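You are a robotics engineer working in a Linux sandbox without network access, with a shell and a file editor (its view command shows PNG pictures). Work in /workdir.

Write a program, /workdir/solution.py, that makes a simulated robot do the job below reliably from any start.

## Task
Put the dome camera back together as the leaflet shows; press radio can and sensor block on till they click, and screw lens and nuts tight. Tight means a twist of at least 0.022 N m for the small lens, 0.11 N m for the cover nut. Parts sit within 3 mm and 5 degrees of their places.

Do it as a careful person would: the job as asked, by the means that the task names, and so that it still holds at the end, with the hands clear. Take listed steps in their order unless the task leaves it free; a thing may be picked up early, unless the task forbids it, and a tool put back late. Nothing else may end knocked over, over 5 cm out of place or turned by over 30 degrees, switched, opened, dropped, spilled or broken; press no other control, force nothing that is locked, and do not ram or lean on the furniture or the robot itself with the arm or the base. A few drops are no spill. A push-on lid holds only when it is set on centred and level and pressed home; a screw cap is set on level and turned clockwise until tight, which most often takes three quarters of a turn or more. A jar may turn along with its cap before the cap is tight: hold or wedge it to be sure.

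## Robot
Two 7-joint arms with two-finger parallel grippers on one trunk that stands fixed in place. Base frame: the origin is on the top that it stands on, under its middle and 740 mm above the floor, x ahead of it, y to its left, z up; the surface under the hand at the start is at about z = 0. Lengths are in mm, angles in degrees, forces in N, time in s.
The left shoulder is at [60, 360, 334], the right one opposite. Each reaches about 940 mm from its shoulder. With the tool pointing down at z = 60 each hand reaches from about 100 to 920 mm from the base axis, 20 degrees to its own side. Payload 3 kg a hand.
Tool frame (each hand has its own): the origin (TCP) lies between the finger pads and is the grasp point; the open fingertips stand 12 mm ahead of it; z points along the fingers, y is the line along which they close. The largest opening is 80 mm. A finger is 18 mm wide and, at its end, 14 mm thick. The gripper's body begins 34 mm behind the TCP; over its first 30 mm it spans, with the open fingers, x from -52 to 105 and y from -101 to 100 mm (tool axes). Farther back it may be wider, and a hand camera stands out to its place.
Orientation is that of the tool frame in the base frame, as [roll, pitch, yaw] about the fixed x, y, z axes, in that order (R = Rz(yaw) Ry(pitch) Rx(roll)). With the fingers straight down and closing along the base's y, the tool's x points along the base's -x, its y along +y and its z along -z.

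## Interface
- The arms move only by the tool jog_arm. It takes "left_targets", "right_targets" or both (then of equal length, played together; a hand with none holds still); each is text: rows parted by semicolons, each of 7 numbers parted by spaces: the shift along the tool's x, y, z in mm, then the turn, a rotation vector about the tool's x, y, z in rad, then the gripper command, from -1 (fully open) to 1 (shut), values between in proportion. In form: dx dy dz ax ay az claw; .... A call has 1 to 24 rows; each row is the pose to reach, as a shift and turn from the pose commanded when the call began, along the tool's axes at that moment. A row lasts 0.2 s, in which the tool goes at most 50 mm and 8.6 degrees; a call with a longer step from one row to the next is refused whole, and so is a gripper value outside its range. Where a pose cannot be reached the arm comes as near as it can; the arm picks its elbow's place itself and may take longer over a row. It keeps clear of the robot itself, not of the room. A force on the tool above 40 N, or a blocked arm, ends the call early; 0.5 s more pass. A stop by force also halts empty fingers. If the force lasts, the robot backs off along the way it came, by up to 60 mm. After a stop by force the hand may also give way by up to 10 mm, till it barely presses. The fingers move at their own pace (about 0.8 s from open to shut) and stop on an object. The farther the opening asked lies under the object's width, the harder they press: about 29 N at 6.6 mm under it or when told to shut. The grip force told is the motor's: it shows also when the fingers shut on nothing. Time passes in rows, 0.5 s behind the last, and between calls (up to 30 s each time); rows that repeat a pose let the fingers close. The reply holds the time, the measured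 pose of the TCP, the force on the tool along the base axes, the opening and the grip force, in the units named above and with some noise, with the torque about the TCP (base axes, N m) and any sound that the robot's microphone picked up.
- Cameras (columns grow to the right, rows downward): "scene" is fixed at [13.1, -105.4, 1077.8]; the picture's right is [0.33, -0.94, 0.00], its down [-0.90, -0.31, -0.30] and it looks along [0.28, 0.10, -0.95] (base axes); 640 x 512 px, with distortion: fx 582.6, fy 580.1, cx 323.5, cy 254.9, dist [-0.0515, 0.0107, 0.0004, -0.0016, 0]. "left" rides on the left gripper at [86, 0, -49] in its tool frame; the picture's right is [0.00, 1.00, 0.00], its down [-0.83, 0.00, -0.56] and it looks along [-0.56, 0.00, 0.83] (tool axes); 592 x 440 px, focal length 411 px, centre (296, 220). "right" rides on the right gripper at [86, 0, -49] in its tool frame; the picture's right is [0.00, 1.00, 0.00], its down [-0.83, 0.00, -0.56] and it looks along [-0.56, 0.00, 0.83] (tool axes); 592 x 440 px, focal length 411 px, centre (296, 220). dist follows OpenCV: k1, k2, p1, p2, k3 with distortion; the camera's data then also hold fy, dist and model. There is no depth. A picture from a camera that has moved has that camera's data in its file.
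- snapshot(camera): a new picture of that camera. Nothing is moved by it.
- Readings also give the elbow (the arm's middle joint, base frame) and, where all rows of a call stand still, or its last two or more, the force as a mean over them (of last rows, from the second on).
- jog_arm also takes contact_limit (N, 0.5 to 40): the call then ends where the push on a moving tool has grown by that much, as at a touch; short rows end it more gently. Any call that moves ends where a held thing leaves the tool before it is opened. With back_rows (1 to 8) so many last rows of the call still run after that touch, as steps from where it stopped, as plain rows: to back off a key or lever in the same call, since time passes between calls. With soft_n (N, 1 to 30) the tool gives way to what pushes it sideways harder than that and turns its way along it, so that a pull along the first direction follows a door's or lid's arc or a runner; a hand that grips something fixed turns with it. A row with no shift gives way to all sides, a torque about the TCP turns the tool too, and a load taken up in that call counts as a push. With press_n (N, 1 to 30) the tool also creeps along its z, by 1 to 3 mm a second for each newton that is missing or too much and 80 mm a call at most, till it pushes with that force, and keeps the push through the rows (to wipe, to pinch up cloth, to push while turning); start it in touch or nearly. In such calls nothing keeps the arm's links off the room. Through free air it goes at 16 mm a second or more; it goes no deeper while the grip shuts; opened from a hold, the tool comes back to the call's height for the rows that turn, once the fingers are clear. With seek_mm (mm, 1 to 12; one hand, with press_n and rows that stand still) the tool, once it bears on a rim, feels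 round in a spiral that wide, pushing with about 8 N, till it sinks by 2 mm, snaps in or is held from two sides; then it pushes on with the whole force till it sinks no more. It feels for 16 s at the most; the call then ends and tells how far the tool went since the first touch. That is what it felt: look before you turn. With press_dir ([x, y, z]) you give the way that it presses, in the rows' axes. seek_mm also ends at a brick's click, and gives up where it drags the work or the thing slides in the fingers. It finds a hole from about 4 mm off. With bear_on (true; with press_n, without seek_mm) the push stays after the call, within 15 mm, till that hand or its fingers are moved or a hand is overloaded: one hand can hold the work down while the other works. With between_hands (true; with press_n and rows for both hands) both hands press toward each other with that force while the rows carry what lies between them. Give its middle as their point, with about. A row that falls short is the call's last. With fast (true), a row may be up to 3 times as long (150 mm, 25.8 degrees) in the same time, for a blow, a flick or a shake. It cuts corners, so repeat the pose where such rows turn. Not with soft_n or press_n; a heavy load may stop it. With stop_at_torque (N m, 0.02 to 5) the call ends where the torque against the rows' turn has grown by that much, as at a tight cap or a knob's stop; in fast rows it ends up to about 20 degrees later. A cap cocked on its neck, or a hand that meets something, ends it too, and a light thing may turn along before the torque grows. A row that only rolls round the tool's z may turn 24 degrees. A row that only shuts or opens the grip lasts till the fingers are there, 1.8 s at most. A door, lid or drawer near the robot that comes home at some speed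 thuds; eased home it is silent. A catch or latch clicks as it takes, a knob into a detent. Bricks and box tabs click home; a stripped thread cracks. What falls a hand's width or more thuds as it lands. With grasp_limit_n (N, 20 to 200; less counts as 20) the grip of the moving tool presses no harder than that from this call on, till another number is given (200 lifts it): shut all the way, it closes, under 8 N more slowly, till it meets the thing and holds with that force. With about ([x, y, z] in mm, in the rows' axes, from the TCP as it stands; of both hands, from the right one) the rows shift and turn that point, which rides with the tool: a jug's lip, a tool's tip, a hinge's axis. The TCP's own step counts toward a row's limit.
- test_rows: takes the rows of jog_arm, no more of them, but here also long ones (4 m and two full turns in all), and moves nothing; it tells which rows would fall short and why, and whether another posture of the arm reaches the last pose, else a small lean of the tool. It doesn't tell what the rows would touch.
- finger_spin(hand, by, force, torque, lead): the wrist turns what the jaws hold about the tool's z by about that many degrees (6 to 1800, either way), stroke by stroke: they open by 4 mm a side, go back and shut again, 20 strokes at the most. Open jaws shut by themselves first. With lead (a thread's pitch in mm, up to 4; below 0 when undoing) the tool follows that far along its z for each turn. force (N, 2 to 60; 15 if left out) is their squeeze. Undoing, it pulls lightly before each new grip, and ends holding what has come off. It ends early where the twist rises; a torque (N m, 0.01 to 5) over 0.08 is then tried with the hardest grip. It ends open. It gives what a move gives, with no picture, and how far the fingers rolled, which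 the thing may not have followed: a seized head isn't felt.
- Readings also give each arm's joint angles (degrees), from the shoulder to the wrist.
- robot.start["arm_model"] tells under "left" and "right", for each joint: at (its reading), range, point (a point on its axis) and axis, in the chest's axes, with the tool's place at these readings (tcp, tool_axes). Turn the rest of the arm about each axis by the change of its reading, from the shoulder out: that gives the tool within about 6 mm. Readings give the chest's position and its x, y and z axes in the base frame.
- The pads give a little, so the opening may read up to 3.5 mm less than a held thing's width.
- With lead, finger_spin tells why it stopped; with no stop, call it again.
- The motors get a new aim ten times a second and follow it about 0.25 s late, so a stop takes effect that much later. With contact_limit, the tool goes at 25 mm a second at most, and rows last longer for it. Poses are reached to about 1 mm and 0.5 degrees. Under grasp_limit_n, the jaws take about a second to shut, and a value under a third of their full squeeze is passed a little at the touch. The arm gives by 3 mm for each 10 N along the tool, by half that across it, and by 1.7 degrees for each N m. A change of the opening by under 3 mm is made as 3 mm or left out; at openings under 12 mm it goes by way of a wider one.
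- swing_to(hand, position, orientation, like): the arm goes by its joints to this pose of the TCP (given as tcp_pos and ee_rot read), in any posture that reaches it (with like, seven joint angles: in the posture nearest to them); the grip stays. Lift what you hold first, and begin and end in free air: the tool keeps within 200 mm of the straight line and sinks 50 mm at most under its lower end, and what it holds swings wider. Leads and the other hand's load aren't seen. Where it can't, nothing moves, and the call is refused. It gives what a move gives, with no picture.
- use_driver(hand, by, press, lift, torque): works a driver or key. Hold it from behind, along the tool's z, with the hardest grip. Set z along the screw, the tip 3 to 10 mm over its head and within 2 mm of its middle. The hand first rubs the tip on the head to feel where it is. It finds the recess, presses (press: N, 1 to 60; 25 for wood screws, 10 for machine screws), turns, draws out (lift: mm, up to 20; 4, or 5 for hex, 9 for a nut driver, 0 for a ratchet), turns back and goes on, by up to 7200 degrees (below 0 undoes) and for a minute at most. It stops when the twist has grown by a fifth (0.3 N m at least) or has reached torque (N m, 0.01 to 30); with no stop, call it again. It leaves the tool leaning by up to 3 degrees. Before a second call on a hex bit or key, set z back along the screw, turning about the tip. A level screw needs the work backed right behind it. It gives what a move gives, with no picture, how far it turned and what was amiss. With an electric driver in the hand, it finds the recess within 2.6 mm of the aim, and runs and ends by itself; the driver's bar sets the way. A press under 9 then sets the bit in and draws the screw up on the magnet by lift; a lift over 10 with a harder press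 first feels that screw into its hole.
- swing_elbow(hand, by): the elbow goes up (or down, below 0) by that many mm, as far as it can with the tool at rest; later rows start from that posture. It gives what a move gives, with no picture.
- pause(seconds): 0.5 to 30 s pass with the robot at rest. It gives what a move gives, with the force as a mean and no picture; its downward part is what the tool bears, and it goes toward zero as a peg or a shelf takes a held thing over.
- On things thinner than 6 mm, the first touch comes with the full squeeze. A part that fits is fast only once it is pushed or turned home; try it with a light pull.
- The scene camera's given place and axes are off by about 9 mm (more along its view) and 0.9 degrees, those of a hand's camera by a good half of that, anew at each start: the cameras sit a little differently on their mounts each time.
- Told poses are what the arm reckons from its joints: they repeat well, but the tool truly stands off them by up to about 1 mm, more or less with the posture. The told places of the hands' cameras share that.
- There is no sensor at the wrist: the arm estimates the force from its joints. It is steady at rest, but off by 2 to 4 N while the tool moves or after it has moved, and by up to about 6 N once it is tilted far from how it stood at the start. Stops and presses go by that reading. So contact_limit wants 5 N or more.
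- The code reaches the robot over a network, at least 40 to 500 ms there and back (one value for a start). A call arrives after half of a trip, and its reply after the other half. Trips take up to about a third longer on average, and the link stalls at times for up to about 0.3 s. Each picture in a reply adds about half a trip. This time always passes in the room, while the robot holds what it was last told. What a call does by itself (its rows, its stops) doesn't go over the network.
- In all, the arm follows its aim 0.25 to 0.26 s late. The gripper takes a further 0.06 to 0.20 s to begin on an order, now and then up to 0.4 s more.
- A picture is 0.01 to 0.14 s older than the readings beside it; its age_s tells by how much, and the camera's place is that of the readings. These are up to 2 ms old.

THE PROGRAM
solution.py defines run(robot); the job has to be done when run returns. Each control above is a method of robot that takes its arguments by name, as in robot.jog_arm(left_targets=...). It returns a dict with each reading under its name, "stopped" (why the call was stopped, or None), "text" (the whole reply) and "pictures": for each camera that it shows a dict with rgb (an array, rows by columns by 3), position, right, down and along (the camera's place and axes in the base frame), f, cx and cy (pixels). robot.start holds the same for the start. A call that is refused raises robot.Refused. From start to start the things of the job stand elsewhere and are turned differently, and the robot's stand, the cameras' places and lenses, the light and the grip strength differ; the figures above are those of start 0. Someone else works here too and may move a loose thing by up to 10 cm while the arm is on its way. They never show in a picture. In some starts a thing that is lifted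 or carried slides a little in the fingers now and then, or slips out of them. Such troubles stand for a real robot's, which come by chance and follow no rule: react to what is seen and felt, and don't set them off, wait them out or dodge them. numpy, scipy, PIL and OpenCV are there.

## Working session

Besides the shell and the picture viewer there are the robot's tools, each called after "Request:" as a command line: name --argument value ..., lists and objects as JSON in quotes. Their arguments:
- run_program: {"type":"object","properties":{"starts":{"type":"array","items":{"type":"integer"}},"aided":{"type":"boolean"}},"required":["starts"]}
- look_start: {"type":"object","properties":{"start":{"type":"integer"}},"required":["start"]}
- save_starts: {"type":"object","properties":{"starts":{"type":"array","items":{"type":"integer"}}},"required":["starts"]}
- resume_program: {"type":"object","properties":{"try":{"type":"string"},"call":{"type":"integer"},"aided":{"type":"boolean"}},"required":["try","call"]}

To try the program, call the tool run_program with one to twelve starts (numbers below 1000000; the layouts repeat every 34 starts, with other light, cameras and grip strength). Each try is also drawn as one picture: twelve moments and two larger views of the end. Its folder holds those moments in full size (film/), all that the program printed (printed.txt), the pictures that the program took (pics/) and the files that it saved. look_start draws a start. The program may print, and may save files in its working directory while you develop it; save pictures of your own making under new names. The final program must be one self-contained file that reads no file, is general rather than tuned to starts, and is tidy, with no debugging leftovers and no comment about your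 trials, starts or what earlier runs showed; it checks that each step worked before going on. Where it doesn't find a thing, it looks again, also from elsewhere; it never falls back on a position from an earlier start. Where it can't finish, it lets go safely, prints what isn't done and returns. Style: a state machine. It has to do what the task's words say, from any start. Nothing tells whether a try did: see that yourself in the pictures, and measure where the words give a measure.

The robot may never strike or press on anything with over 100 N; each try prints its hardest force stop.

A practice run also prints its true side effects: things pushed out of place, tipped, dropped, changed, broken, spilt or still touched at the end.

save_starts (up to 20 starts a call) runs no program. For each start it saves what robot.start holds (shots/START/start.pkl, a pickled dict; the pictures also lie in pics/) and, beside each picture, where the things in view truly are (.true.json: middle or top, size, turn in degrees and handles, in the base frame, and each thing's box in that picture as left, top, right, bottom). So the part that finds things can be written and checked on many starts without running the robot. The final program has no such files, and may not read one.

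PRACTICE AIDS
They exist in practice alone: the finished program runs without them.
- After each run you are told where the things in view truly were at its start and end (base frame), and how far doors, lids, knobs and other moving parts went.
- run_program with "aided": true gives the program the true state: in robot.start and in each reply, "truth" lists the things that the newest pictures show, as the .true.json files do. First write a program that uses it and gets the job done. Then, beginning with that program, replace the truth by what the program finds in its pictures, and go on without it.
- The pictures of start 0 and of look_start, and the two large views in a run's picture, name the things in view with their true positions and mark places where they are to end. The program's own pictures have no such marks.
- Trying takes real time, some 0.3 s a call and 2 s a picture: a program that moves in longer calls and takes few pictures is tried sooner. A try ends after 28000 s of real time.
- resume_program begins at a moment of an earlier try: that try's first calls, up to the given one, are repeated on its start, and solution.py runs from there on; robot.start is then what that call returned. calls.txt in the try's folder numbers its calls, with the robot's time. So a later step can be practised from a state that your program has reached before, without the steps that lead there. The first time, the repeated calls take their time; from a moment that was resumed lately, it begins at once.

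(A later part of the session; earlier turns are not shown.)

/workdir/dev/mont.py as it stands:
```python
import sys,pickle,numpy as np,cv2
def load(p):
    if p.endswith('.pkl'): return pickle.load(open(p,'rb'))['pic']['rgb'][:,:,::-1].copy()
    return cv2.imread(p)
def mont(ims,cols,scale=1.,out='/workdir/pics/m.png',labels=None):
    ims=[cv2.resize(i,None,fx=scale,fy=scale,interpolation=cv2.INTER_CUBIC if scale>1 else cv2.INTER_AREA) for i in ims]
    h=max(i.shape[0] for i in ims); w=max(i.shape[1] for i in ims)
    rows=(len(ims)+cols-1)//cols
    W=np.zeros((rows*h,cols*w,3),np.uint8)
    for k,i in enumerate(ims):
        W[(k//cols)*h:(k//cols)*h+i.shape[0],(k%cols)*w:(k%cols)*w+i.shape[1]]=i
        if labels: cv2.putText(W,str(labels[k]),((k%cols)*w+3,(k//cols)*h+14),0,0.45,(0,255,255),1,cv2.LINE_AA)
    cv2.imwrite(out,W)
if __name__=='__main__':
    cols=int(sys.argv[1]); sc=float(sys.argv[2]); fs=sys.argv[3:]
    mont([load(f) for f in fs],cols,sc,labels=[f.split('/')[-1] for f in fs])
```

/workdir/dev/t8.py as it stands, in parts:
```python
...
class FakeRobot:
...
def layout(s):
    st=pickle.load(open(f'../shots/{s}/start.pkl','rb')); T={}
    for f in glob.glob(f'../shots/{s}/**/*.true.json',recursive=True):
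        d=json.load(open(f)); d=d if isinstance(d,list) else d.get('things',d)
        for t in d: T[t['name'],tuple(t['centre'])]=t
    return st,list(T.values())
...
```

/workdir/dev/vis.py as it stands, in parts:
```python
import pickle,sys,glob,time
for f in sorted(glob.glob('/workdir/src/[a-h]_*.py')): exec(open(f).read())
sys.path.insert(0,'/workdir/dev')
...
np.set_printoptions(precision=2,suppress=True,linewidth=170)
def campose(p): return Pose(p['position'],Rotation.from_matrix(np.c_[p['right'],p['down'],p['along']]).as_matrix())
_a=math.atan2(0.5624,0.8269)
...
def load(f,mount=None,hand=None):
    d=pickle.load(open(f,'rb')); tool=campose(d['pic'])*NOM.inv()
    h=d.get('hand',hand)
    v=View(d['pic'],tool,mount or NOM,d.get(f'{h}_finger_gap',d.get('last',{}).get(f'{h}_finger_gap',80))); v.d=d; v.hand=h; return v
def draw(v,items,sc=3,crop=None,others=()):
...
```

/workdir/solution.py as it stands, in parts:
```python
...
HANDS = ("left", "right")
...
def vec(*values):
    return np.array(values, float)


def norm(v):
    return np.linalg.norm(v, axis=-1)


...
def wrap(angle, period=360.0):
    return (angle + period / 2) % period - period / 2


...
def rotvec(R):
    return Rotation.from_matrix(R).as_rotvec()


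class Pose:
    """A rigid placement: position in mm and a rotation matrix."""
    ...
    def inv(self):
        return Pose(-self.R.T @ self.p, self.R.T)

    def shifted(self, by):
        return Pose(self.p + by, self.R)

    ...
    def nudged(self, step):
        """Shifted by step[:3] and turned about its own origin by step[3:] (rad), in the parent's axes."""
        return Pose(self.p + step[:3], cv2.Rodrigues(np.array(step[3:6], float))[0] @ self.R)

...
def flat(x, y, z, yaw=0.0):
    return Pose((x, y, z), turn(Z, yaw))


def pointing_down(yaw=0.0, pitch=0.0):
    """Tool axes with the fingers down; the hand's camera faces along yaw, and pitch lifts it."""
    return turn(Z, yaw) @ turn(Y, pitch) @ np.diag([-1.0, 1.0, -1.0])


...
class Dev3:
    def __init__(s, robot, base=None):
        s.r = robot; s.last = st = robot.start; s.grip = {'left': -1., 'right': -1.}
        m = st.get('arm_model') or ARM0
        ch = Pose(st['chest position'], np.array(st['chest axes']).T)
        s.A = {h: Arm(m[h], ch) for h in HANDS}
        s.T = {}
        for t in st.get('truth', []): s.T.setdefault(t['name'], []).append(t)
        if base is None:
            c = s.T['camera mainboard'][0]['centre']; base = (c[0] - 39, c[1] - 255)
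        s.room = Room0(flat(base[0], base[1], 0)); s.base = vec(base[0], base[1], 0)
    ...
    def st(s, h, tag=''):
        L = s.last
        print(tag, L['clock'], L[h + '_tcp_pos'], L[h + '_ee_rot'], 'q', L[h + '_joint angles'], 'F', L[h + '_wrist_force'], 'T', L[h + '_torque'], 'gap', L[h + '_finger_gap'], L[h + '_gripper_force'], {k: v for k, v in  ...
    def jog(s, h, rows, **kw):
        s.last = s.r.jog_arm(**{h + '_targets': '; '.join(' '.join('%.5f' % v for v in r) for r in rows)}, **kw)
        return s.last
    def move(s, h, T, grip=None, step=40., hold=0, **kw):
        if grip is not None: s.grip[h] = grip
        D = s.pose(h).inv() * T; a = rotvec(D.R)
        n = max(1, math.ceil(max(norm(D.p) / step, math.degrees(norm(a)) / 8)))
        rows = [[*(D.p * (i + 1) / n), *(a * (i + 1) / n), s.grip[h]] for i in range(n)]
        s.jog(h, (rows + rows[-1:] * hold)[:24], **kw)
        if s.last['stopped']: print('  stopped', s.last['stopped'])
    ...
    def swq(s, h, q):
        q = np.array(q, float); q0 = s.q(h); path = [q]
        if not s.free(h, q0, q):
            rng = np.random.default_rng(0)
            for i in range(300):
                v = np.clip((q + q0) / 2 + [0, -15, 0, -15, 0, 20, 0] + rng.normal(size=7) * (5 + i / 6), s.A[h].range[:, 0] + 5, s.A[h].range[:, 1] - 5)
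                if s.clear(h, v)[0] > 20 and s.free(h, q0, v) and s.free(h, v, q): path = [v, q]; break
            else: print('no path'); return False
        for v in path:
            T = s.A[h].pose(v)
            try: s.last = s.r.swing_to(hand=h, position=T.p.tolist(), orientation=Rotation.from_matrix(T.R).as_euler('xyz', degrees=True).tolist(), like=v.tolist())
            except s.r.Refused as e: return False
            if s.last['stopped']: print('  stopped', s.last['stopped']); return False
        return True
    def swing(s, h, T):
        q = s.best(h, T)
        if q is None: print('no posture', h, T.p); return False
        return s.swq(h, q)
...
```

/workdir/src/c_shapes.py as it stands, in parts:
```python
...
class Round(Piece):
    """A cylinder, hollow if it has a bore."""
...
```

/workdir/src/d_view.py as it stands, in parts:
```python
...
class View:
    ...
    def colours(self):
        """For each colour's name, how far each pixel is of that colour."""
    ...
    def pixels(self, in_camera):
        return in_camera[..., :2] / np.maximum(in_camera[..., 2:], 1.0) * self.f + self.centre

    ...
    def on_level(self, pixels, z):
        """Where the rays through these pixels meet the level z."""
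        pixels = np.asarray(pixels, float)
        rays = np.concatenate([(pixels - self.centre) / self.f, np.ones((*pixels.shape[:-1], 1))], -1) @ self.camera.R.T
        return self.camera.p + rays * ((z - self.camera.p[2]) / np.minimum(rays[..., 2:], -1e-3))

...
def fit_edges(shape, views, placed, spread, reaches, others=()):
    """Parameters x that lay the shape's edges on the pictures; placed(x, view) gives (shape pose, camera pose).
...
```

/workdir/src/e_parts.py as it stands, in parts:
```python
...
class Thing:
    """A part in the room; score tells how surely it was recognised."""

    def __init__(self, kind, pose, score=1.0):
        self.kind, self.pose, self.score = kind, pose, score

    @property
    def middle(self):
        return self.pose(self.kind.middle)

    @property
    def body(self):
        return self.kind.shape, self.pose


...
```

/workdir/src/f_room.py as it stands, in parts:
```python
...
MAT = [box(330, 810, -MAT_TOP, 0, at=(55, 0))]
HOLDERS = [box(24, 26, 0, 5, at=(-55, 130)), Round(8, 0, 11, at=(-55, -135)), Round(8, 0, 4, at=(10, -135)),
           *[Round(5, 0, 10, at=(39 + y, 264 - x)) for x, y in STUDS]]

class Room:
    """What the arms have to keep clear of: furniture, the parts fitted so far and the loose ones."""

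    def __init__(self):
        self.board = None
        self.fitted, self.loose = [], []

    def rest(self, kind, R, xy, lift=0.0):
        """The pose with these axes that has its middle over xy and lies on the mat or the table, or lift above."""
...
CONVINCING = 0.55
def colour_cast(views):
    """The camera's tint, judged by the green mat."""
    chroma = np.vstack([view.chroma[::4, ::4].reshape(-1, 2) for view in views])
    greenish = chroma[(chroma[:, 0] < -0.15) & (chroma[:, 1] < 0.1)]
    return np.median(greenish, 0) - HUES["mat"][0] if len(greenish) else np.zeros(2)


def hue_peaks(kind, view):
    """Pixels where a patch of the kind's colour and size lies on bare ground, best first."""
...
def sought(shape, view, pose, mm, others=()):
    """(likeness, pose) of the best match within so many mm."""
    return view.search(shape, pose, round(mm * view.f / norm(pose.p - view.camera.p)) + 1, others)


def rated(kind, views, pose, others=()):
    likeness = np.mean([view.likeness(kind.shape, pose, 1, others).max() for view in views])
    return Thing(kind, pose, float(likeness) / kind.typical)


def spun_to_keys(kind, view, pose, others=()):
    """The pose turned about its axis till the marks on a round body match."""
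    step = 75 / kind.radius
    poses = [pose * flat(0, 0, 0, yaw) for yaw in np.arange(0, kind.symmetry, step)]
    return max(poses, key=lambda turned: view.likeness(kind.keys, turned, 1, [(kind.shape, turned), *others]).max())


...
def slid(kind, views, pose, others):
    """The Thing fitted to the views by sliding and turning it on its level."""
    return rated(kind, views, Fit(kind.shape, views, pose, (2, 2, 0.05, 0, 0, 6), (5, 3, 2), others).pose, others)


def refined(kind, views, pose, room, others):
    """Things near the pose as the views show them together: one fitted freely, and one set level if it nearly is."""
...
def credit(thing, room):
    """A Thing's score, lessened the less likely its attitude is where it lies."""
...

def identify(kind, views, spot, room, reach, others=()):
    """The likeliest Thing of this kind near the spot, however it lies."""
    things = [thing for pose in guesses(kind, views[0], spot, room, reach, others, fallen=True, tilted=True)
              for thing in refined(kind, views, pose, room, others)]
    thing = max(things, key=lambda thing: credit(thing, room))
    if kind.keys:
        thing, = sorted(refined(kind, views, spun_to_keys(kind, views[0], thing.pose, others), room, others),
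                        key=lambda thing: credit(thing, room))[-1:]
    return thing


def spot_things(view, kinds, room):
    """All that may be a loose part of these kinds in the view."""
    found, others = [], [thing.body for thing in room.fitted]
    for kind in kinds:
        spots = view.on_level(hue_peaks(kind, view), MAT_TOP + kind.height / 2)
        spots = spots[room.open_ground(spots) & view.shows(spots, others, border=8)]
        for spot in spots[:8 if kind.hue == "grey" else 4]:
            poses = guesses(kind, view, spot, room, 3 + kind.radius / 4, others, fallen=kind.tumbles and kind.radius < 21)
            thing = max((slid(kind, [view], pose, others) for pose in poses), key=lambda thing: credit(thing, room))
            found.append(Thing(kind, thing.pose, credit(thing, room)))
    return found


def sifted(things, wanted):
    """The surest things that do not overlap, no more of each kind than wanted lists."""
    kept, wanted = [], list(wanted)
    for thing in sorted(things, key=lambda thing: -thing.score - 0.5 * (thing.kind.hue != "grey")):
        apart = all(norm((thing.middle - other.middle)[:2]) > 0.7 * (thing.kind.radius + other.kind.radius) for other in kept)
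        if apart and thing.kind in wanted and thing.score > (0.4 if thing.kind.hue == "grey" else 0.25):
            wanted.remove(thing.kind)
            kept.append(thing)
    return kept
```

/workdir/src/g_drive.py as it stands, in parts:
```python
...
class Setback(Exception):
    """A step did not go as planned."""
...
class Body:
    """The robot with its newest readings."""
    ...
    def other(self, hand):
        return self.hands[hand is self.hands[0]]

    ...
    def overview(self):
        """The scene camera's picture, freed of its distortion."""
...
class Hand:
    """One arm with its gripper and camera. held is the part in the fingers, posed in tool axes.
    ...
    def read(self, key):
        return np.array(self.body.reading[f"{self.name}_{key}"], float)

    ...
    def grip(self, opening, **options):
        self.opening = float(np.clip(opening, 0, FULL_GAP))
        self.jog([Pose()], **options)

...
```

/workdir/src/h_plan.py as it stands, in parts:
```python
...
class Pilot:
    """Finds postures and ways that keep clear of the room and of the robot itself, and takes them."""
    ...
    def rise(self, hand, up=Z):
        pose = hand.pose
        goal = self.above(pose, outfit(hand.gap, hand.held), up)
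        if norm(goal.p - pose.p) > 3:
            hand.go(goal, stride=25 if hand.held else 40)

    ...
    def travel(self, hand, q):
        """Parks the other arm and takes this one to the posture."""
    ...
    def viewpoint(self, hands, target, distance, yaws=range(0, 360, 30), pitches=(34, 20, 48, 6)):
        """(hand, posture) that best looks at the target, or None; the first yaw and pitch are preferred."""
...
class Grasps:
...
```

View /workdir/pics/m.png

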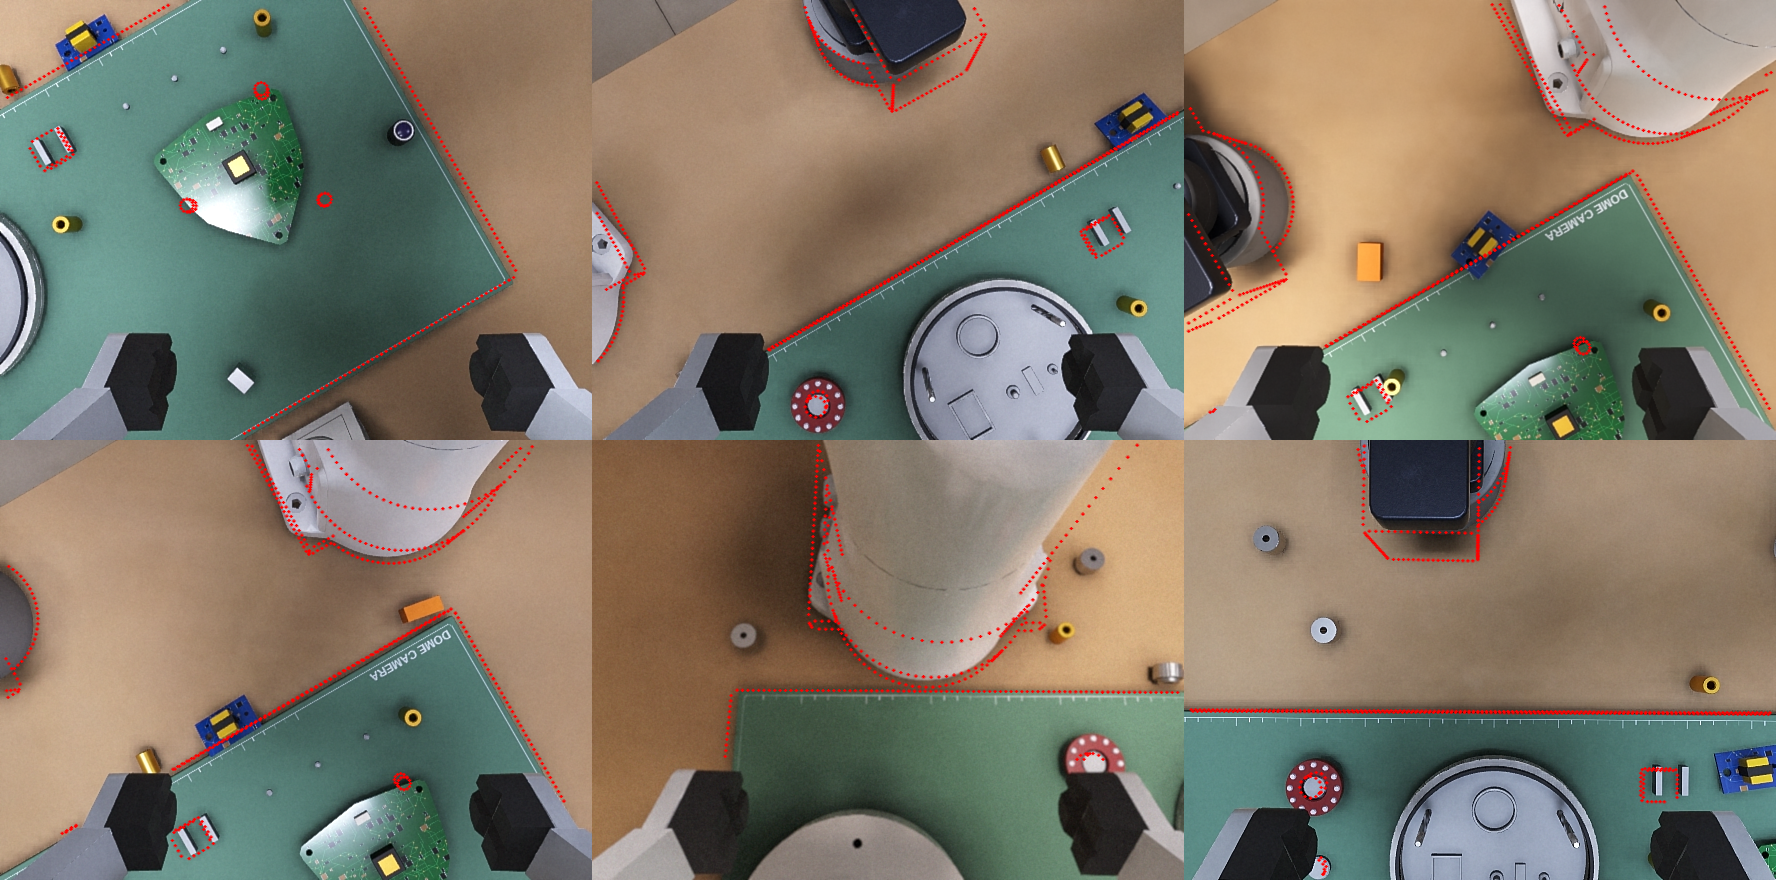

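```bash
cd /workdir/src; python3 - <<'E'
p='f_room.py'; s=open(p).read()
a=s.index('HOLDERS = ['); b=s.index('class Room')
s=s[:a]+'''HOLDERS = [box(24, 26, 0, 5, at=(-60, 135)), Round(8, 0, 11, at=(-50, -137)), Round(8, 0, 4, at=(10, -137)),
           *[Round(3, 0, 5, at=(-60, y)) for y in (200, 245, 290)], *[Round(5, 0, 9, at=(30 + x, 255 + y)) for x, y in STUDS]]


'''+s[b:]
s=s.replace("3 + kind.radius / 4, others, fallen","2 + kind.radius / 2, others, fallen")
a=s.index('def sifted(')
s=s[:a]+'''def sifted(things, wanted):
    """The surest things that do not overlap, no more of each kind than wanted lists; large and coloured ones go first."""
    def rank(thing):
        return thing.score + 0.3 * (thing.kind.hue != "grey") + min(thing.score, CONVINCING) * min(thing.kind.radius / 25, 1)

    kept, wanted = [], list(wanted)
    for thing in sorted(things, key=rank, reverse=True):
        apart = all(norm((thing.middle - other.middle)[:2]) > 0.7 * (thing.kind.radius + other.kind.radius) for other in kept)
        if apart and thing.kind in wanted and thing.score > (0.45 if thing.kind.hue == "grey" else 0.3):
            wanted.remove(thing.kind)
            kept.append(thing)
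    return kept
'''
open(p,'w').write(s)
E
cat > i_job.py <<'E'


# ---------------------------------------------------------------- calibrating the hands' cameras

# Views of the dome base as (yaw, pitch, distance, offset of the aim).
CALIBRATION_VIEWS = ((-45, 34, 230, (0, 0)), (-45, 0, 215, (20, 20)), (45, 10, 215, (-20, 20)),
                     (-135, 10, 215, (20, -20)), (135, 15, 215, (-20, -20)), (-90, 50, 225, (0, 0)))


def find_base(view, pixels):
    """(likeness, pose) of the dome base's rim near one of these pixels."""
    poses = [Pose(spot) for spot in view.on_level(pixels, MAT_TOP)]
    return max((sought(BASE_RIM, view, pose, 45) for pose in poses), key=lambda pair: pair[0], default=(0.0, None))


def calibrated(views, base):
    """(mount, pose of the base, support) that make all views of the dome base agree."""
    seen = []
    for view in views:
        depths = [base.shifted(depth * view.camera.R[:, 2]) for depth in range(-18, 19, 2)]
        _, pose = max((sought(BASE_RIM, view, pose, 35) for pose in depths), key=lambda pair: pair[0])
        if not seen:
            base = Pose(base.p, spun_to_keys(BASE, view, pose).R)
        seen.append(Fit(BASE.shape, [view], Pose(pose.p, base.R), (5, 5, 8, 0, 0, 2), (4, 3, 2, 2)).pose.p)
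    rows = np.vstack([*(np.c_[-view.tool.R, np.eye(3)] for view in views), vec(0, 0, 0, 0, 0, 3)])
    shift, place = np.linalg.lstsq(rows, np.r_[np.ravel(seen), 3 * MAT_TOP], rcond=None)[0].reshape(2, 3)
    mount, base = GIVEN_MOUNT.shifted(shift), Pose(place, base.R)

    def placed(x, view):
        return base.nudged(np.r_[x[6:9], 0, 0, x[9]]), view.tool * mount.nudged(x[:6])

    x, support, _ = fit_edges(BASE.shape, views, placed, (5, 5, 5, 0.01, 0.01, 0.01, 5, 5, 0.3, 0.02), (5, 4, 3, 2, 2))
    return mount.nudged(x[:6]), placed(x, views[0])[0], support


# ---------------------------------------------------------------- the job

# Where the hands look for parts, about the dome base: at first, and when one is missing.
SURVEY_SPOTS = ((110, 330), (-160, 290), (-170, 90), (110, 110), (110, -110), (-170, -90), (-160, -290), (110, -330))
SEARCH_SPOTS = [(x, y) for x in (-30, -250, 170) for y in (-430, -210, 0, 210, 430)]
TOUCH, CLICK_FORCE = 6.0, 28.0
SEATED = 1.3
TWISTS = {LENS: 0.035, NUT: 0.16}
MOST_SETBACKS = 9


class Job:
    """A state machine: each state is a method that returns the next one, or raises a Setback."""

    def __init__(self, robot):
        self.body, self.room = Body(robot), Room()
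        self.pilot = Pilot(self.body, self.room)
        self.grasps = Grasps(self.pilot)
        self.steps, self.setbacks = list(STEPS), 0
        self.uncalibrated = list(self.body.hands)
        self.thing = self.plan = self.views = None
        self.doubted = []

    def run(self):
        state = self.wake
        while state:
            try:
                state = state()
            except Setback as setback:
                print(f"Setback: {setback}")
                self.setbacks += 1
                state = self.recover if self.setbacks < MOST_SETBACKS else self.finish

    @property
    def step(self):
        return self.steps[0]

    @property
    def hand(self):
        return self.plan.hand

    @property
    def host(self):
        return next(thing for thing in self.room.fitted if thing.kind is self.step.host)

    @property
    def goal(self):
        return self.host.pose * self.step.place

    def around(self, *without):
        return [thing.body for thing in self.room.fitted if thing not in without]

    def look_at(self, target, distance, hands=None, **directions):
        """(hand, view) of the target from above, or None where no hand can take one."""
        found = self.pilot.viewpoint(hands or self.body.hands, target, distance, **directions)
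        if not found:
            return None
        self.pilot.travel(*found)
        return found[0], found[0].look()

    # Getting to know the scene

    def wake(self):
        for hand in self.body.hands:
            self.pilot.swing(hand, ASIDE)
        return self.locate

    def locate(self):
        view = self.body.overview()
        view.cast = colour_cast([view])
        likeness, pose = find_base(view, hue_peaks(BASE, view)[:12])
        if likeness < 0.2:
            raise Setback("the dome base is not in sight")
        self.room.board, self.room.fitted = pose, [Thing(BASE, pose)]
        return self.calibrate

    def calibrate(self):
        hand, base = self.uncalibrated[0], self.room.fitted[0]
        mirror = np.sign(hand.arm.shoulder[1])
        looks = [self.look_at(base.pose.p + (*aim, 17), distance, [hand], yaws=[mirror * yaw + change for change in (0, 20, -20)],
                              pitches=[pitch, pitch - 12]) for yaw, pitch, distance, aim in CALIBRATION_VIEWS]
        views = [view for _, view in filter(None, looks)]
        if len(views) < 4:
            raise Setback(f"the {hand.name} camera cannot view the dome base")
        hand.cast = colour_cast(views)
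        for view in views:
            view.cast = hand.cast
        mount, pose, support = calibrated(views, base.pose)
        if support < 0.5:
            raise Setback(f"the {hand.name} camera's views of the dome base disagree")
        if len(self.uncalibrated) == len(HANDS):
            base.pose = flat(*pose.p[:2], MAT_TOP, pose.yaw)
            self.room.board = Pose(base.pose.p)
        hand.mount, hand.offset = mount, base.pose.p - pose.p
        self.uncalibrated.remove(hand)
        return self.calibrate if self.uncalibrated else self.survey

    def scan(self, target, distance=330, **directions):
        """Takes a view of the target and adds the parts in it to the known loose ones."""
        look = self.look_at(target, distance, **directions)
        if look:
            wanted = [step.kind for step in self.steps]
            things = spot_things(look[1], dict.fromkeys(wanted), self.room)
            for thing in things:
                thing.score -= 0.25 * sum(kind is thing.kind and norm(spot - thing.middle[:2]) < 12 for kind, spot in self.doubted)
            self.room.loose = sifted(self.room.loose + things, wanted)

    def survey(self):
        for x, y in SURVEY_SPOTS:
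            self.scan(self.room.board((x, y, 0)))
        return self.choose

    def candidates(self):
        return sorted((thing for thing in self.room.loose if thing.kind is self.step.kind), key=lambda thing: -thing.score)

    def search(self):
        """Looks for the missing part, first where it was last."""
        spots = self.room.board([(x, y, 0) for x, y in (*SURVEY_SPOTS, *SEARCH_SPOTS)])
        if self.thing:
            last = self.thing.middle * (1, 1, 0)
            spots = [last, *sorted(spots, key=lambda spot: norm(spot - last))]
        for spot in spots:
            self.scan(spot, yaws=[yaw + 45 * self.setbacks for yaw in range(0, 360, 30)])
            if self.candidates():
                return self.choose
        raise Setback(f"the {self.step.kind.name} is not in sight")

    # Taking a part

    def choose(self):
        if not self.steps:
            return self.finish
        if not self.candidates():
            return self.search
        self.thing = self.candidates()[0]
        return self.inspect

    def recognised(self, thing):
        """Takes this for the part's pose if it is convincing; else the part counts as missing."""
        self.room.loose = [other for other in self.room.loose if other is not self.thing]
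        if thing.score < CONVINCING or thing.kind is not self.step.kind:
            self.doubted.append((self.step.kind, self.thing.middle[:2]))
            return False
        self.thing = thing
        self.room.loose.append(thing)
        return True

    def inspect(self):
        kind, spot = self.step.kind, self.thing.middle
        look = self.look_at(spot, 165 + 1.1 * kind.radius, pitches=(22, 34, 10, 48, 0, -12))
        look = look or self.look_at(spot, 280)
        if not look:
            raise Setback(f"no hand can look at the {kind.name}")
        hand, view = look
        self.views = [view]
        thing = identify(kind, self.views, spot, self.room, 14, self.around())
        if thing.score > 0.7 * CONVINCING and (thing.pose.tilt > 0.1 or thing.score < 0.8):
            yaw = Pose(R=view.tool.R @ pointing_down()).yaw
            look = self.look_at(thing.middle, 165 + 1.1 * kind.radius, [hand], pitches=(0, 10, -12, 22),
                                yaws=[yaw + change for change in (60, -60, 90, -90, 35, -35, 130, -130)])
            self.views += [look[1]] if look else []
            thing = identify(kind, self.views, thing.middle, self.room, 6, self.around())
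        if not self.recognised(thing):
            return self.choose
        self.plan = self.grasps.plan(thing, self.goal, self.body.hands)
        if not self.plan:
            raise Setback(f"no grasp fits the {kind.name}")
        return self.approach

    def approach(self):
        """Looks once more from right above the grasp."""
        self.pilot.travel(self.hand, self.plan.pick.q)
        self.views = [self.views[0], self.hand.look()]
        things = refined(self.step.kind, self.views, self.thing.pose, self.room, self.around())
        thing = max(things, key=lambda thing: credit(thing, self.room))
        if thing.pose.tilt < 0.1:
            thing = slid(thing.kind, self.views[-1:], thing.pose, self.around())
        if not self.recognised(Thing(thing.kind, thing.pose, rated(thing.kind, self.views[-1:], thing.pose, self.around()).score)):
            return self.choose
        plan = self.grasps.plan(self.thing, self.goal, [self.hand])
        if not plan:
            raise Setback(f"no grasp fits the {thing.kind.name}")
        self.plan = plan
        return self.pick

    def pick(self):
        hand, plan, station = self.hand, self.plan, self.plan.pick
        if np.abs(hand.q - station.q).max() > 10:
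            self.pilot.travel(hand, station.q)
        else:
            hand.go(station.hover)
        hand.opening = min(FULL_GAP, plan.width + PICK_PLAY)
        hand.go(station.pose.shifted(26 * station.up), stride=15)
        hand.go(station.pose.shifted(6 * station.up), stride=5, contact_limit=TOUCH)
        hand.go(station.pose, stride=3, contact_limit=TOUCH)
        self.body.call("pause", seconds=0.5)
        held = hand.pose.inv() * self.thing.pose
        hand.grip(0)
        if not plan.width - (5 if plan.direct else 14) < hand.gap < plan.width + (2 if plan.direct else 6):
            raise Setback(f"the fingers did not close on the {self.thing.kind.name}")
        squared = (station.pose.inv() * flat(*self.thing.pose.p, self.thing.pose.yaw)).R if plan.direct else held.R
        hand.held = Thing(self.thing.kind, Pose(held.p * (1, not plan.direct, 1), squared))
        self.room.loose.remove(self.thing)
        hand.go(hand.pose.shifted(10 * station.up), stride=4)
        self.pilot.rise(hand, station.up)
        return self.carry

    def check_hold(self):
        if self.hand.gap < min(self.hand.held.kind.section[:2]) - 6:
            raise Setback(f"the {self.hand.held.kind.name} has left the fingers")

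    def carry(self):
        self.check_hold()
        self.pilot.travel(self.hand, self.plan.put.q)
        self.check_hold()
        return self.align if self.plan.direct else self.set_down

    def let_go(self, hand, play, up=Z):
        self.thing = Thing(hand.held.kind, hand.pose * hand.held.pose)
        hand.held = None
        hand.grip(hand.gap + play)
        hand.go(hand.pose.shifted(12 * up), stride=5)
        self.pilot.rise(hand, up)
        hand.grip(FULL_GAP)

    def set_down(self):
        hand, station = self.hand, self.plan.put
        hand.go(station.pose.shifted(14 * station.up), stride=20)
        hand.move(station.pose.shifted(-3 * Z), stride=4, contact_limit=5)
        self.let_go(hand, PICK_PLAY + 4, station.up)
        self.room.loose.append(self.thing)
        return self.inspect

    # Fitting a part

    def sight_host(self, view, hand):
        others = self.around(self.host) + ([(hand.held.kind.shape, view.tool * hand.held.pose)] if hand.held else [])
        fit = Fit(self.host.kind.shape, [view], self.host.pose, (1, 1, 0.05, 0, 0, 0.5), (6, 4, 3, 2), others)
        if fit.support > 0.3 and fit.count > 20:
            self.host.pose = fit.pose

    def sight_held(self, view, hand):
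        held = hand.held
        fit = Fit(held.kind.shape, [view], view.tool * held.pose, (0.04, 0.2, 1, 0, 0.05, 0.5), (7, 5, 3, 2), axes=view.tool.R)
        if fit.support > 0.25:
            held.pose = view.tool.inv() * fit.pose

    def seat(self):
        """The tool pose that has the held part in its place, turned as near as may be to how it is held now."""
        held, goal = self.hand.held, self.goal
        spin = (goal.inv() * self.hand.pose * held.pose).yaw
        spin -= wrap(spin, held.kind.symmetry) if held.kind.symmetry else 0
        return goal * flat(0, 0, 0, spin) * held.pose.inv()

    def align(self):
        hand = self.hand
        hand.go(self.seat().shifted((self.step.entry + 9) * Z), stride=20)
        view = hand.look()
        self.sight_held(view, hand)
        self.sight_host(view, hand)
        for lift in (5, 2):
            hand.go(self.seat().shifted((self.step.entry + lift) * Z), stride=5)
            self.body.call("pause", seconds=0.5)
        return self.insert

    def height(self, seat):
        return self.hand.pose.p[2] - seat.p[2]

    def insert(self):
        hand, seat = self.hand, self.seat()
        hand.move(seat.shifted(-2 * Z), stride=4, contact_limit=TOUCH)
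        if self.step.fixing:
            return self.click if self.step.fixing == "click" else self.screw
        for _ in range(3):
            if self.height(seat) < SEATED:
                return self.release
            hand.jog([Pose()] * 2, press_n=8, seek_mm=3)
            hand.move(Pose((*hand.pose.p[:2], seat.p[2] - 2), seat.R), stride=4, contact_limit=TOUCH)
        raise Setback(f"the {self.step.kind.name} does not go into its place")

    def click(self):
        hand, seat = self.hand, self.seat()
        if self.height(seat) > self.step.entry - 1.5:
            hand.jog([Pose()] * 2, press_n=8, seek_mm=3)
        hand.jog([Pose()] * 10, press_n=CLICK_FORCE)
        hand.jog([Pose()] * 5, press_n=3)
        if self.height(seat) > SEATED:
            raise Setback(f"the {self.step.kind.name} did not click home")
        return self.release

    def screw(self):
        hand = self.hand
        self.body.call("finger_spin", hand=hand.name, by=1440, force=20, torque=TWISTS[self.step.kind], lead=1.0)
        return self.release

    def release(self):
        self.let_go(self.hand, RELEASE_PLAY)
        return self.verify

    def verify(self):
        view, kind = self.hand.look(), self.step.kind
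        place = self.goal * flat(0, 0, 0, (self.goal.inv() * self.thing.pose).yaw)
        thing = slid(kind, [view], place, self.around())
        self.room.fitted.append(thing)
        print(f"Fitted: {kind.name}")
        self.steps.pop(0)
        self.setbacks, self.thing = 0, None
        return self.choose

    # Trouble and the end

    def recover(self):
        for hand in self.body.hands:
            if hand.held:
                return self.finish
            hand.grip(max(hand.opening, hand.gap + PICK_PLAY))
            self.pilot.rise(hand)
            hand.grip(FULL_GAP)
        if self.uncalibrated:
            return self.wake
        return self.choose

    def finish(self):
        for step in self.steps:
            print(f"Not done: {step.kind.name}")
        return None


def run(robot):
    Job(robot).run()
E
cd ../dev; cat > spy.py <<'E'


# ======== development only
import pickle, time, traceback, base64, zlib
np.set_printoptions(precision=2, suppress=True, linewidth=200)
_LOG = open('log.txt', 'w'); _N = {'call': 0, 'pic': 0, 'state': '', 't0': time.time()}
def log(*a): print(*a, file=_LOG, flush=True)
def _ps(P): return '%s y%.1f t%.1f' % (P.p.round(2), P.yaw, P.tilt)
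_call = Body.call
def call(self, control, **kw):
    try: r = _call(self, control, **kw)
    except Setback as e:
        log('  !!', control, str(e)[:300]); raise
    _N['call'] += 1; L = self.reading
    h = kw.get('hand') or ('left' if 'left_targets' in kw else 'right' if 'right_targets' in kw else _N.get('h', 'left')); _N['h'] = h
    opt = {k: v for k, v in kw.items() if k not in ('hand', 'position', 'like', 'orientation', 'left_targets', 'right_targets')}
    extra = {k: v for k, v in L.items() if v and not k.startswith(('left_', 'right_', 'chest', 'text', 'pictures', 'truth', 'clock', 'left joints', 'right joints', 'stops so', 'hardest'))}
    H = self.hands[h == 'right']
    log('  #%d %.1f %s %s %s p%s r%s F%s T%s g%s/%s %s' % (_N['call'], L['clock'], control[:5], h[0], opt or '', H.pose.p.round(1), L[h + '_ee_rot'], L[h + '_wrist_force'], L[h + '_torque'], L[h + '_finger_gap'], L[h + '_gripper_force'], extra or ''))
    if control == 'finger_spin' or 'seek_mm' in kw: log('     TEXT', ' | '.join(l for l in L['text'].split('\n') if not l.startswith(('left_', 'right_', 'chest', 'clock')))[:600])
    return r
Body.call = call
def picture(self, camera):
    r = self.robot.snapshot(camera=camera); _N['call'] += 1; _N['truth'] = r.get('truth'); _N['picture'] = r['pictures'][camera]
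    return r['pictures'][camera]
Body.picture = picture
_look = Hand.look
def look(self):
    v = _look(self); _N['pic'] += 1; J = _N['job']
    def th(t): return t and (t.kind.name, t.pose.p, t.pose.R, t.score)
    pickle.dump(dict(pic=_N['picture'], tool=(v.tool.p, v.tool.R), mount=(self.mount.p, self.mount.R), cast=self.cast, gap=self.gap, hand=self.name, state=_N['state'], truth=_N['truth'],
                     held=th(self.held), thing=th(J.thing), fitted=[th(t) for t in J.room.fitted], loose=[th(t) for t in J.room.loose], board=J.room.board.p, step=len(STEPS) - len(J.steps)), open('v%03d.pkl' % _N['pic'], 'wb'))
    log('  PIC v%03d' % _N['pic']); return v
Hand.look = look
def _wrap(owner, name, show):
    f = getattr(owner, name) if not isinstance(owner, dict) else owner[name]
    def g(*a, **k):
        r = f(*a, **k); show(r, *a, **k); return r
    g.__name__ = name
    setattr(owner, name, g) if not isinstance(owner, dict) else owner.__setitem__(name, g)
_wrap(globals(), 'calibrated', lambda r, *a: log('  cal', r[0].p, np.degrees(rotvec(r[0].R @ GIVEN_MOUNT.R.T)), _ps(r[1]), round(r[2], 2)))
_wrap(globals(), 'find_base', lambda r, *a: log('  base', r[0], r[1] and r[1].p))
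_wrap(globals(), 'identify', lambda r, k, v, *a: log('  identify', k.name, len(v), _ps(r.pose), round(r.score, 2)))
_wrap(Job, 'recognised', lambda r, s, t: log('  recognised', r, t.kind.name, _ps(t.pose), round(t.score, 2)))
_wrap(Job, 'scan', lambda r, s, *a, **k: log('  loose', [(t.kind.name.split()[0][:3] + t.kind.name.split()[-1][:3], *t.middle[:2].round().astype(int).tolist(), round(t.pose.tilt), round(t.score, 2)) for t in s.room.loose]))
_wrap(Grasps, 'plan', lambda r, *a: log('  plan', r and (r.hand.name, r.direct, round(r.width, 1), round(r.pick.cost), r.pick.pose.p, r.pick.pose.R[:, 2], round(r.put.cost), r.put.pose.p, r.put.pose.R[:, 2])))
_fit = Fit.__init__
def fit(self, shape, views, guess, spread, *a, **k):
    _fit(self, shape, views, guess, spread, *a, **k)
    if _N['state'] in ('align', 'verify', 'sight'):
        A = k.get('axes', np.eye(3))
        log('   fit', next((K.name for K in (BASE, *KINDS) if K.shape is shape), '?'), 'd', A.T @ (self.pose.p - guess.p), np.degrees(A.T @ rotvec(self.pose.R @ guess.R.T)), _ps(self.pose), 'sup %.2f n%d' % (self.support, self.count))
Fit.__init__ = fit
def _pack(J):
    def th(t): return t and (t.kind.name, t.pose.p, t.pose.R, t.score)
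    return dict(n=len(J.steps), board=J.room.board.p, fitted=[th(t) for t in J.room.fitted], loose=[th(t) for t in J.room.loose],
                hands=[(h.mount.p, h.mount.R, h.cast, h.offset, h.bias, h.opening) for h in J.body.hands], model=_N['model'], call=_N['call'])
def _unpack(J, d):
    K = {k.name: k for k in (BASE, *KINDS)}
    def th(t): return Thing(K[t[0]], Pose(t[1], t[2]), t[3])
    J.steps = J.steps[len(J.steps) - d['n']:]; J.room.board = Pose(d['board']); J.room.fitted = [th(t) for t in d['fitted']]; J.room.loose = [th(t) for t in d['loose']]; J.uncalibrated = []
    for h, (p, R, h.cast, h.offset, h.bias, h.opening) in zip(J.body.hands, d['hands']): h.mount = Pose(p, R); h.biases = [h.bias] * 5
    _N['call'] = d['call']
def run(robot):
    d = RESUME and pickle.loads(zlib.decompress(base64.b64decode(RESUME)))
    if d: robot.start['arm_model'] = d['model']
    _N['model'] = robot.start['arm_model']; J = _N['job'] = Job(robot)
    if d: _unpack(J, d)
    state = J.choose if d else J.wake; first = True
    if 'patch' in globals(): patch(J)
    while state:
        name = _N['state'] = state.__name__; log('%s [%s] real %.0f' % (name.upper(), J.steps[0].kind.name if J.steps else '', time.time() - _N['t0']))
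        if name == 'choose':
            if not any(h.held for h in J.body.hands): pickle.dump(_pack(J), open('state%02d.pkl' % (len(STEPS) - len(J.steps)), 'wb')) if first or _N.get('n') != len(J.steps) else None
            first = False; _N['n'] = len(J.steps)
            if len(STEPS) - len(J.steps) >= UNTIL: break
        try: state = state()
        except Setback as e:
            print('Setback in', name, J.steps[0].kind.name if J.steps else '', ':', str(e)[:150]); log('  SETBACK', e); J.setbacks += 1
            state = J.recover if J.setbacks < SETBACKS and name != 'finish' else J.finish if name != 'finish' else None
        except Exception:
            print(traceback.format_exc()[-900:]); log(traceback.format_exc()); break
    print('done %d, calls %d, pics %d, clock %.0f, real %.0f' % (len(STEPS) - len(J.steps), _N['call'], _N['pic'], J.body.reading['clock'], time.time() - _N['t0']))
E
cat > build.py <<'E'
import sys,glob,base64,zlib,argparse,pickle
ap=argparse.ArgumentParser(); ap.add_argument('--final',action='store_true'); ap.add_argument('--resume'); ap.add_argument('--until',type=int,default=99); ap.add_argument('--setbacks',default='MOST_SETBACKS'); ap.add_argument('--patch')
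a=ap.parse_args(); s=''.join(open(f).read() for f in sorted(glob.glob('/workdir/src/[a-z]_*.py')))
if not a.final:
    s=s.replace('''        print(f"Fitted: {kind.name}")\n''','')
    r=None
    if a.resume: b=open(a.resume,'rb').read(); r=base64.b64encode(zlib.compress(b)).decode(); print('resume at call',pickle.loads(b)['call'])
    s+=open('/workdir/dev/spy.py').read()+f'\nRESUME={r!r}\nUNTIL={a.until}\nSETBACKS={a.setbacks}\n'+(open(a.patch).read() if a.patch else '')
compile(s,'solution.py','exec'); open('/workdir/solution.py','w').write(s)
E
sed -i 's#src/\[a-h\]_\*.py#src/[a-i]_*.py#' vis.py
cat > t15.py <<'E'
from t8 import *
for s in range(34):
    st,T=layout(s); b=Body(FakeRobot(st)); b.picture=lambda c: st['pictures'][c]; v=b.overview(); v.cast=colour_cast([v])
    c=[t for t in T if t['name']=='camera mainboard'][0]['centre']; px=hue_peaks(BASE,v)[:12]
    L=sorted([(round(l,2),int(norm(p.p[:2]-(c[0]-39,c[1]-255)))) for l,p in (find_base(v,[x]) for x in px)],reverse=True)
    print(s,v.cast,L[0],[x for x in L if x[1]>40][:1],end=' ;; ' if s%2==0 else '\n')
E
python3 t15.py
```

```text
0 [-0.09  0.17] (0.76, 17) [(0.25, 386)] ;; 1 [0.01 0.07] (0.66, 16) [(0.38, 371)]
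2 [-0.06  0.1 ] (0.71, 7) [(0.23, 434)] ;; 3 [-0.05  0.12] (0.77, 10) [(0.26, 327)]
4 [-0.09  0.12] (0.74, 17) [(0.28, 322)] ;; 5 [ 0.04 -0.02] (0.61, 11) [(0.22, 352)]
6 [-0.01  0.06] (0.75, 12) [(0.35, 570)] ;; 7 [-0.03  0.15] (0.73, 10) [(0.26, 397)]
8 [-0.06  0.1 ] (0.71, 14) [(0.37, 399)] ;; 9 [-0.05  0.13] (0.71, 11) [(0.28, 321)]
10 [-0.02  0.1 ] (0.8, 29) [(0.24, 378)] ;; 11 [0.02 0.04] (0.49, 15) [(0.45, 431)]
12 [-0.06  0.11] (0.72, 2) [(0.33, 340)] ;; 13 [-0.04  0.09] (0.58, 18) [(0.27, 371)]
14 [-0.06  0.12] (0.56, 6) [(0.38, 383)] ;; 15 [-0.05  0.11] (0.73, 23) [(0.23, 699)]
16 [-0.01  0.03] (0.51, 10) [(0.39, 426)] ;; 17 [0.05 0.01] (0.76, 14) [(0.27, 634)]
18 [-0.03  0.1 ] (0.76, 25) [(0.24, 408)] ;; 19 [-0.04  0.11] (0.74, 0) [(0.24, 682)]
20 [-0.05  0.11] (0.77, 8) [(0.26, 684)] ;; 21 [-0.02  0.07] (0.7, 17) [(0.32, 376)]
22 [-0.04  0.08] (0.7, 10) [(0.29, 682)] ;; 23 [-0.02  0.13] (0.73, 21) [(0.31, 373)]
24 [-0.04  0.13] (0.66, 9) [(0.37, 385)] ;; 25 [-0.03  0.03] (0.7, 21) [(0.25, 388)]
26 [0.   0.02] (0.78, 22) [(0.37, 250)] ;; 27 [-0.02  0.07] (0.69, 5) [(0.33, 311)]
28 [-0.02  0.06] (0.72, 17) [(0.24, 415)] ;; 29 [-0.    0.07] (0.7, 28) [(0.37, 325)]
30 [-0.02  0.07] (0.83, 10) [(0.26, 713)] ;; 31 [-0.1   0.19] (0.77, 6) [(0.25, 356)]
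32 [-0.    0.05] (0.67, 8) [(0.33, 391)] ;; 33 [-0.02  0.05] (0.74, 0) [(0.24, 387)]
```

```bash
cd /workdir/dev; python3 - <<'E'
p='../src/i_job.py'; s=open(p).read()
a=s.index('def find_base('); b=s.index('def calibrated(')
s=s[:a]+'''def find_base(view):
    """(likeness, pose) of the dome base's rim, which stands near the middle of the mat."""
    mat = np.argwhere(cv2.blur(view.colours["mat"], (15, 15)) > 0.9)[:, ::-1]
    middle = np.median(view.on_level(mat, MAT_TOP), 0) if len(mat) else np.zeros(3)
    spots = view.on_level(hue_peaks(BASE, view)[:12], MAT_TOP)
    found = [sought(BASE_RIM, view, Pose(spot), 45) for spot in (middle, *spots)]
    return max(found, key=lambda pair: pair[0] - max(0.0, norm(pair[1].p - middle) - 120) / 500)


'''+s[b:]
s=s.replace("find_base(view, hue_peaks(BASE, view)[:12])","find_base(view)").replace("sought(BASE_RIM, view, pose, 35)","sought(BASE_RIM, view, pose, 48)")
open(p,'w').write(s)
E
python3 - <<'E'
from t8 import *
for s in range(34):
    st,T=layout(s); b=Body(FakeRobot(st)); b.picture=lambda c: st['pictures'][c]; v=b.overview(); v.cast=colour_cast([v])
    c=[t for t in T if t['name']=='camera mainboard'][0]['centre']; l,p=find_base(v); print(int(norm(p.p[:2]-(c[0]-39,c[1]-255))),end=' ')
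E
python3 build.py --until 9 --setbacks 3
```

```text
17 16 7 10 17 11 12 10 14 11 29 15 2 18 6 23 10 14 25 2 8 17 11 21 9 21 22 5 17 28 10 6 8 0 
```

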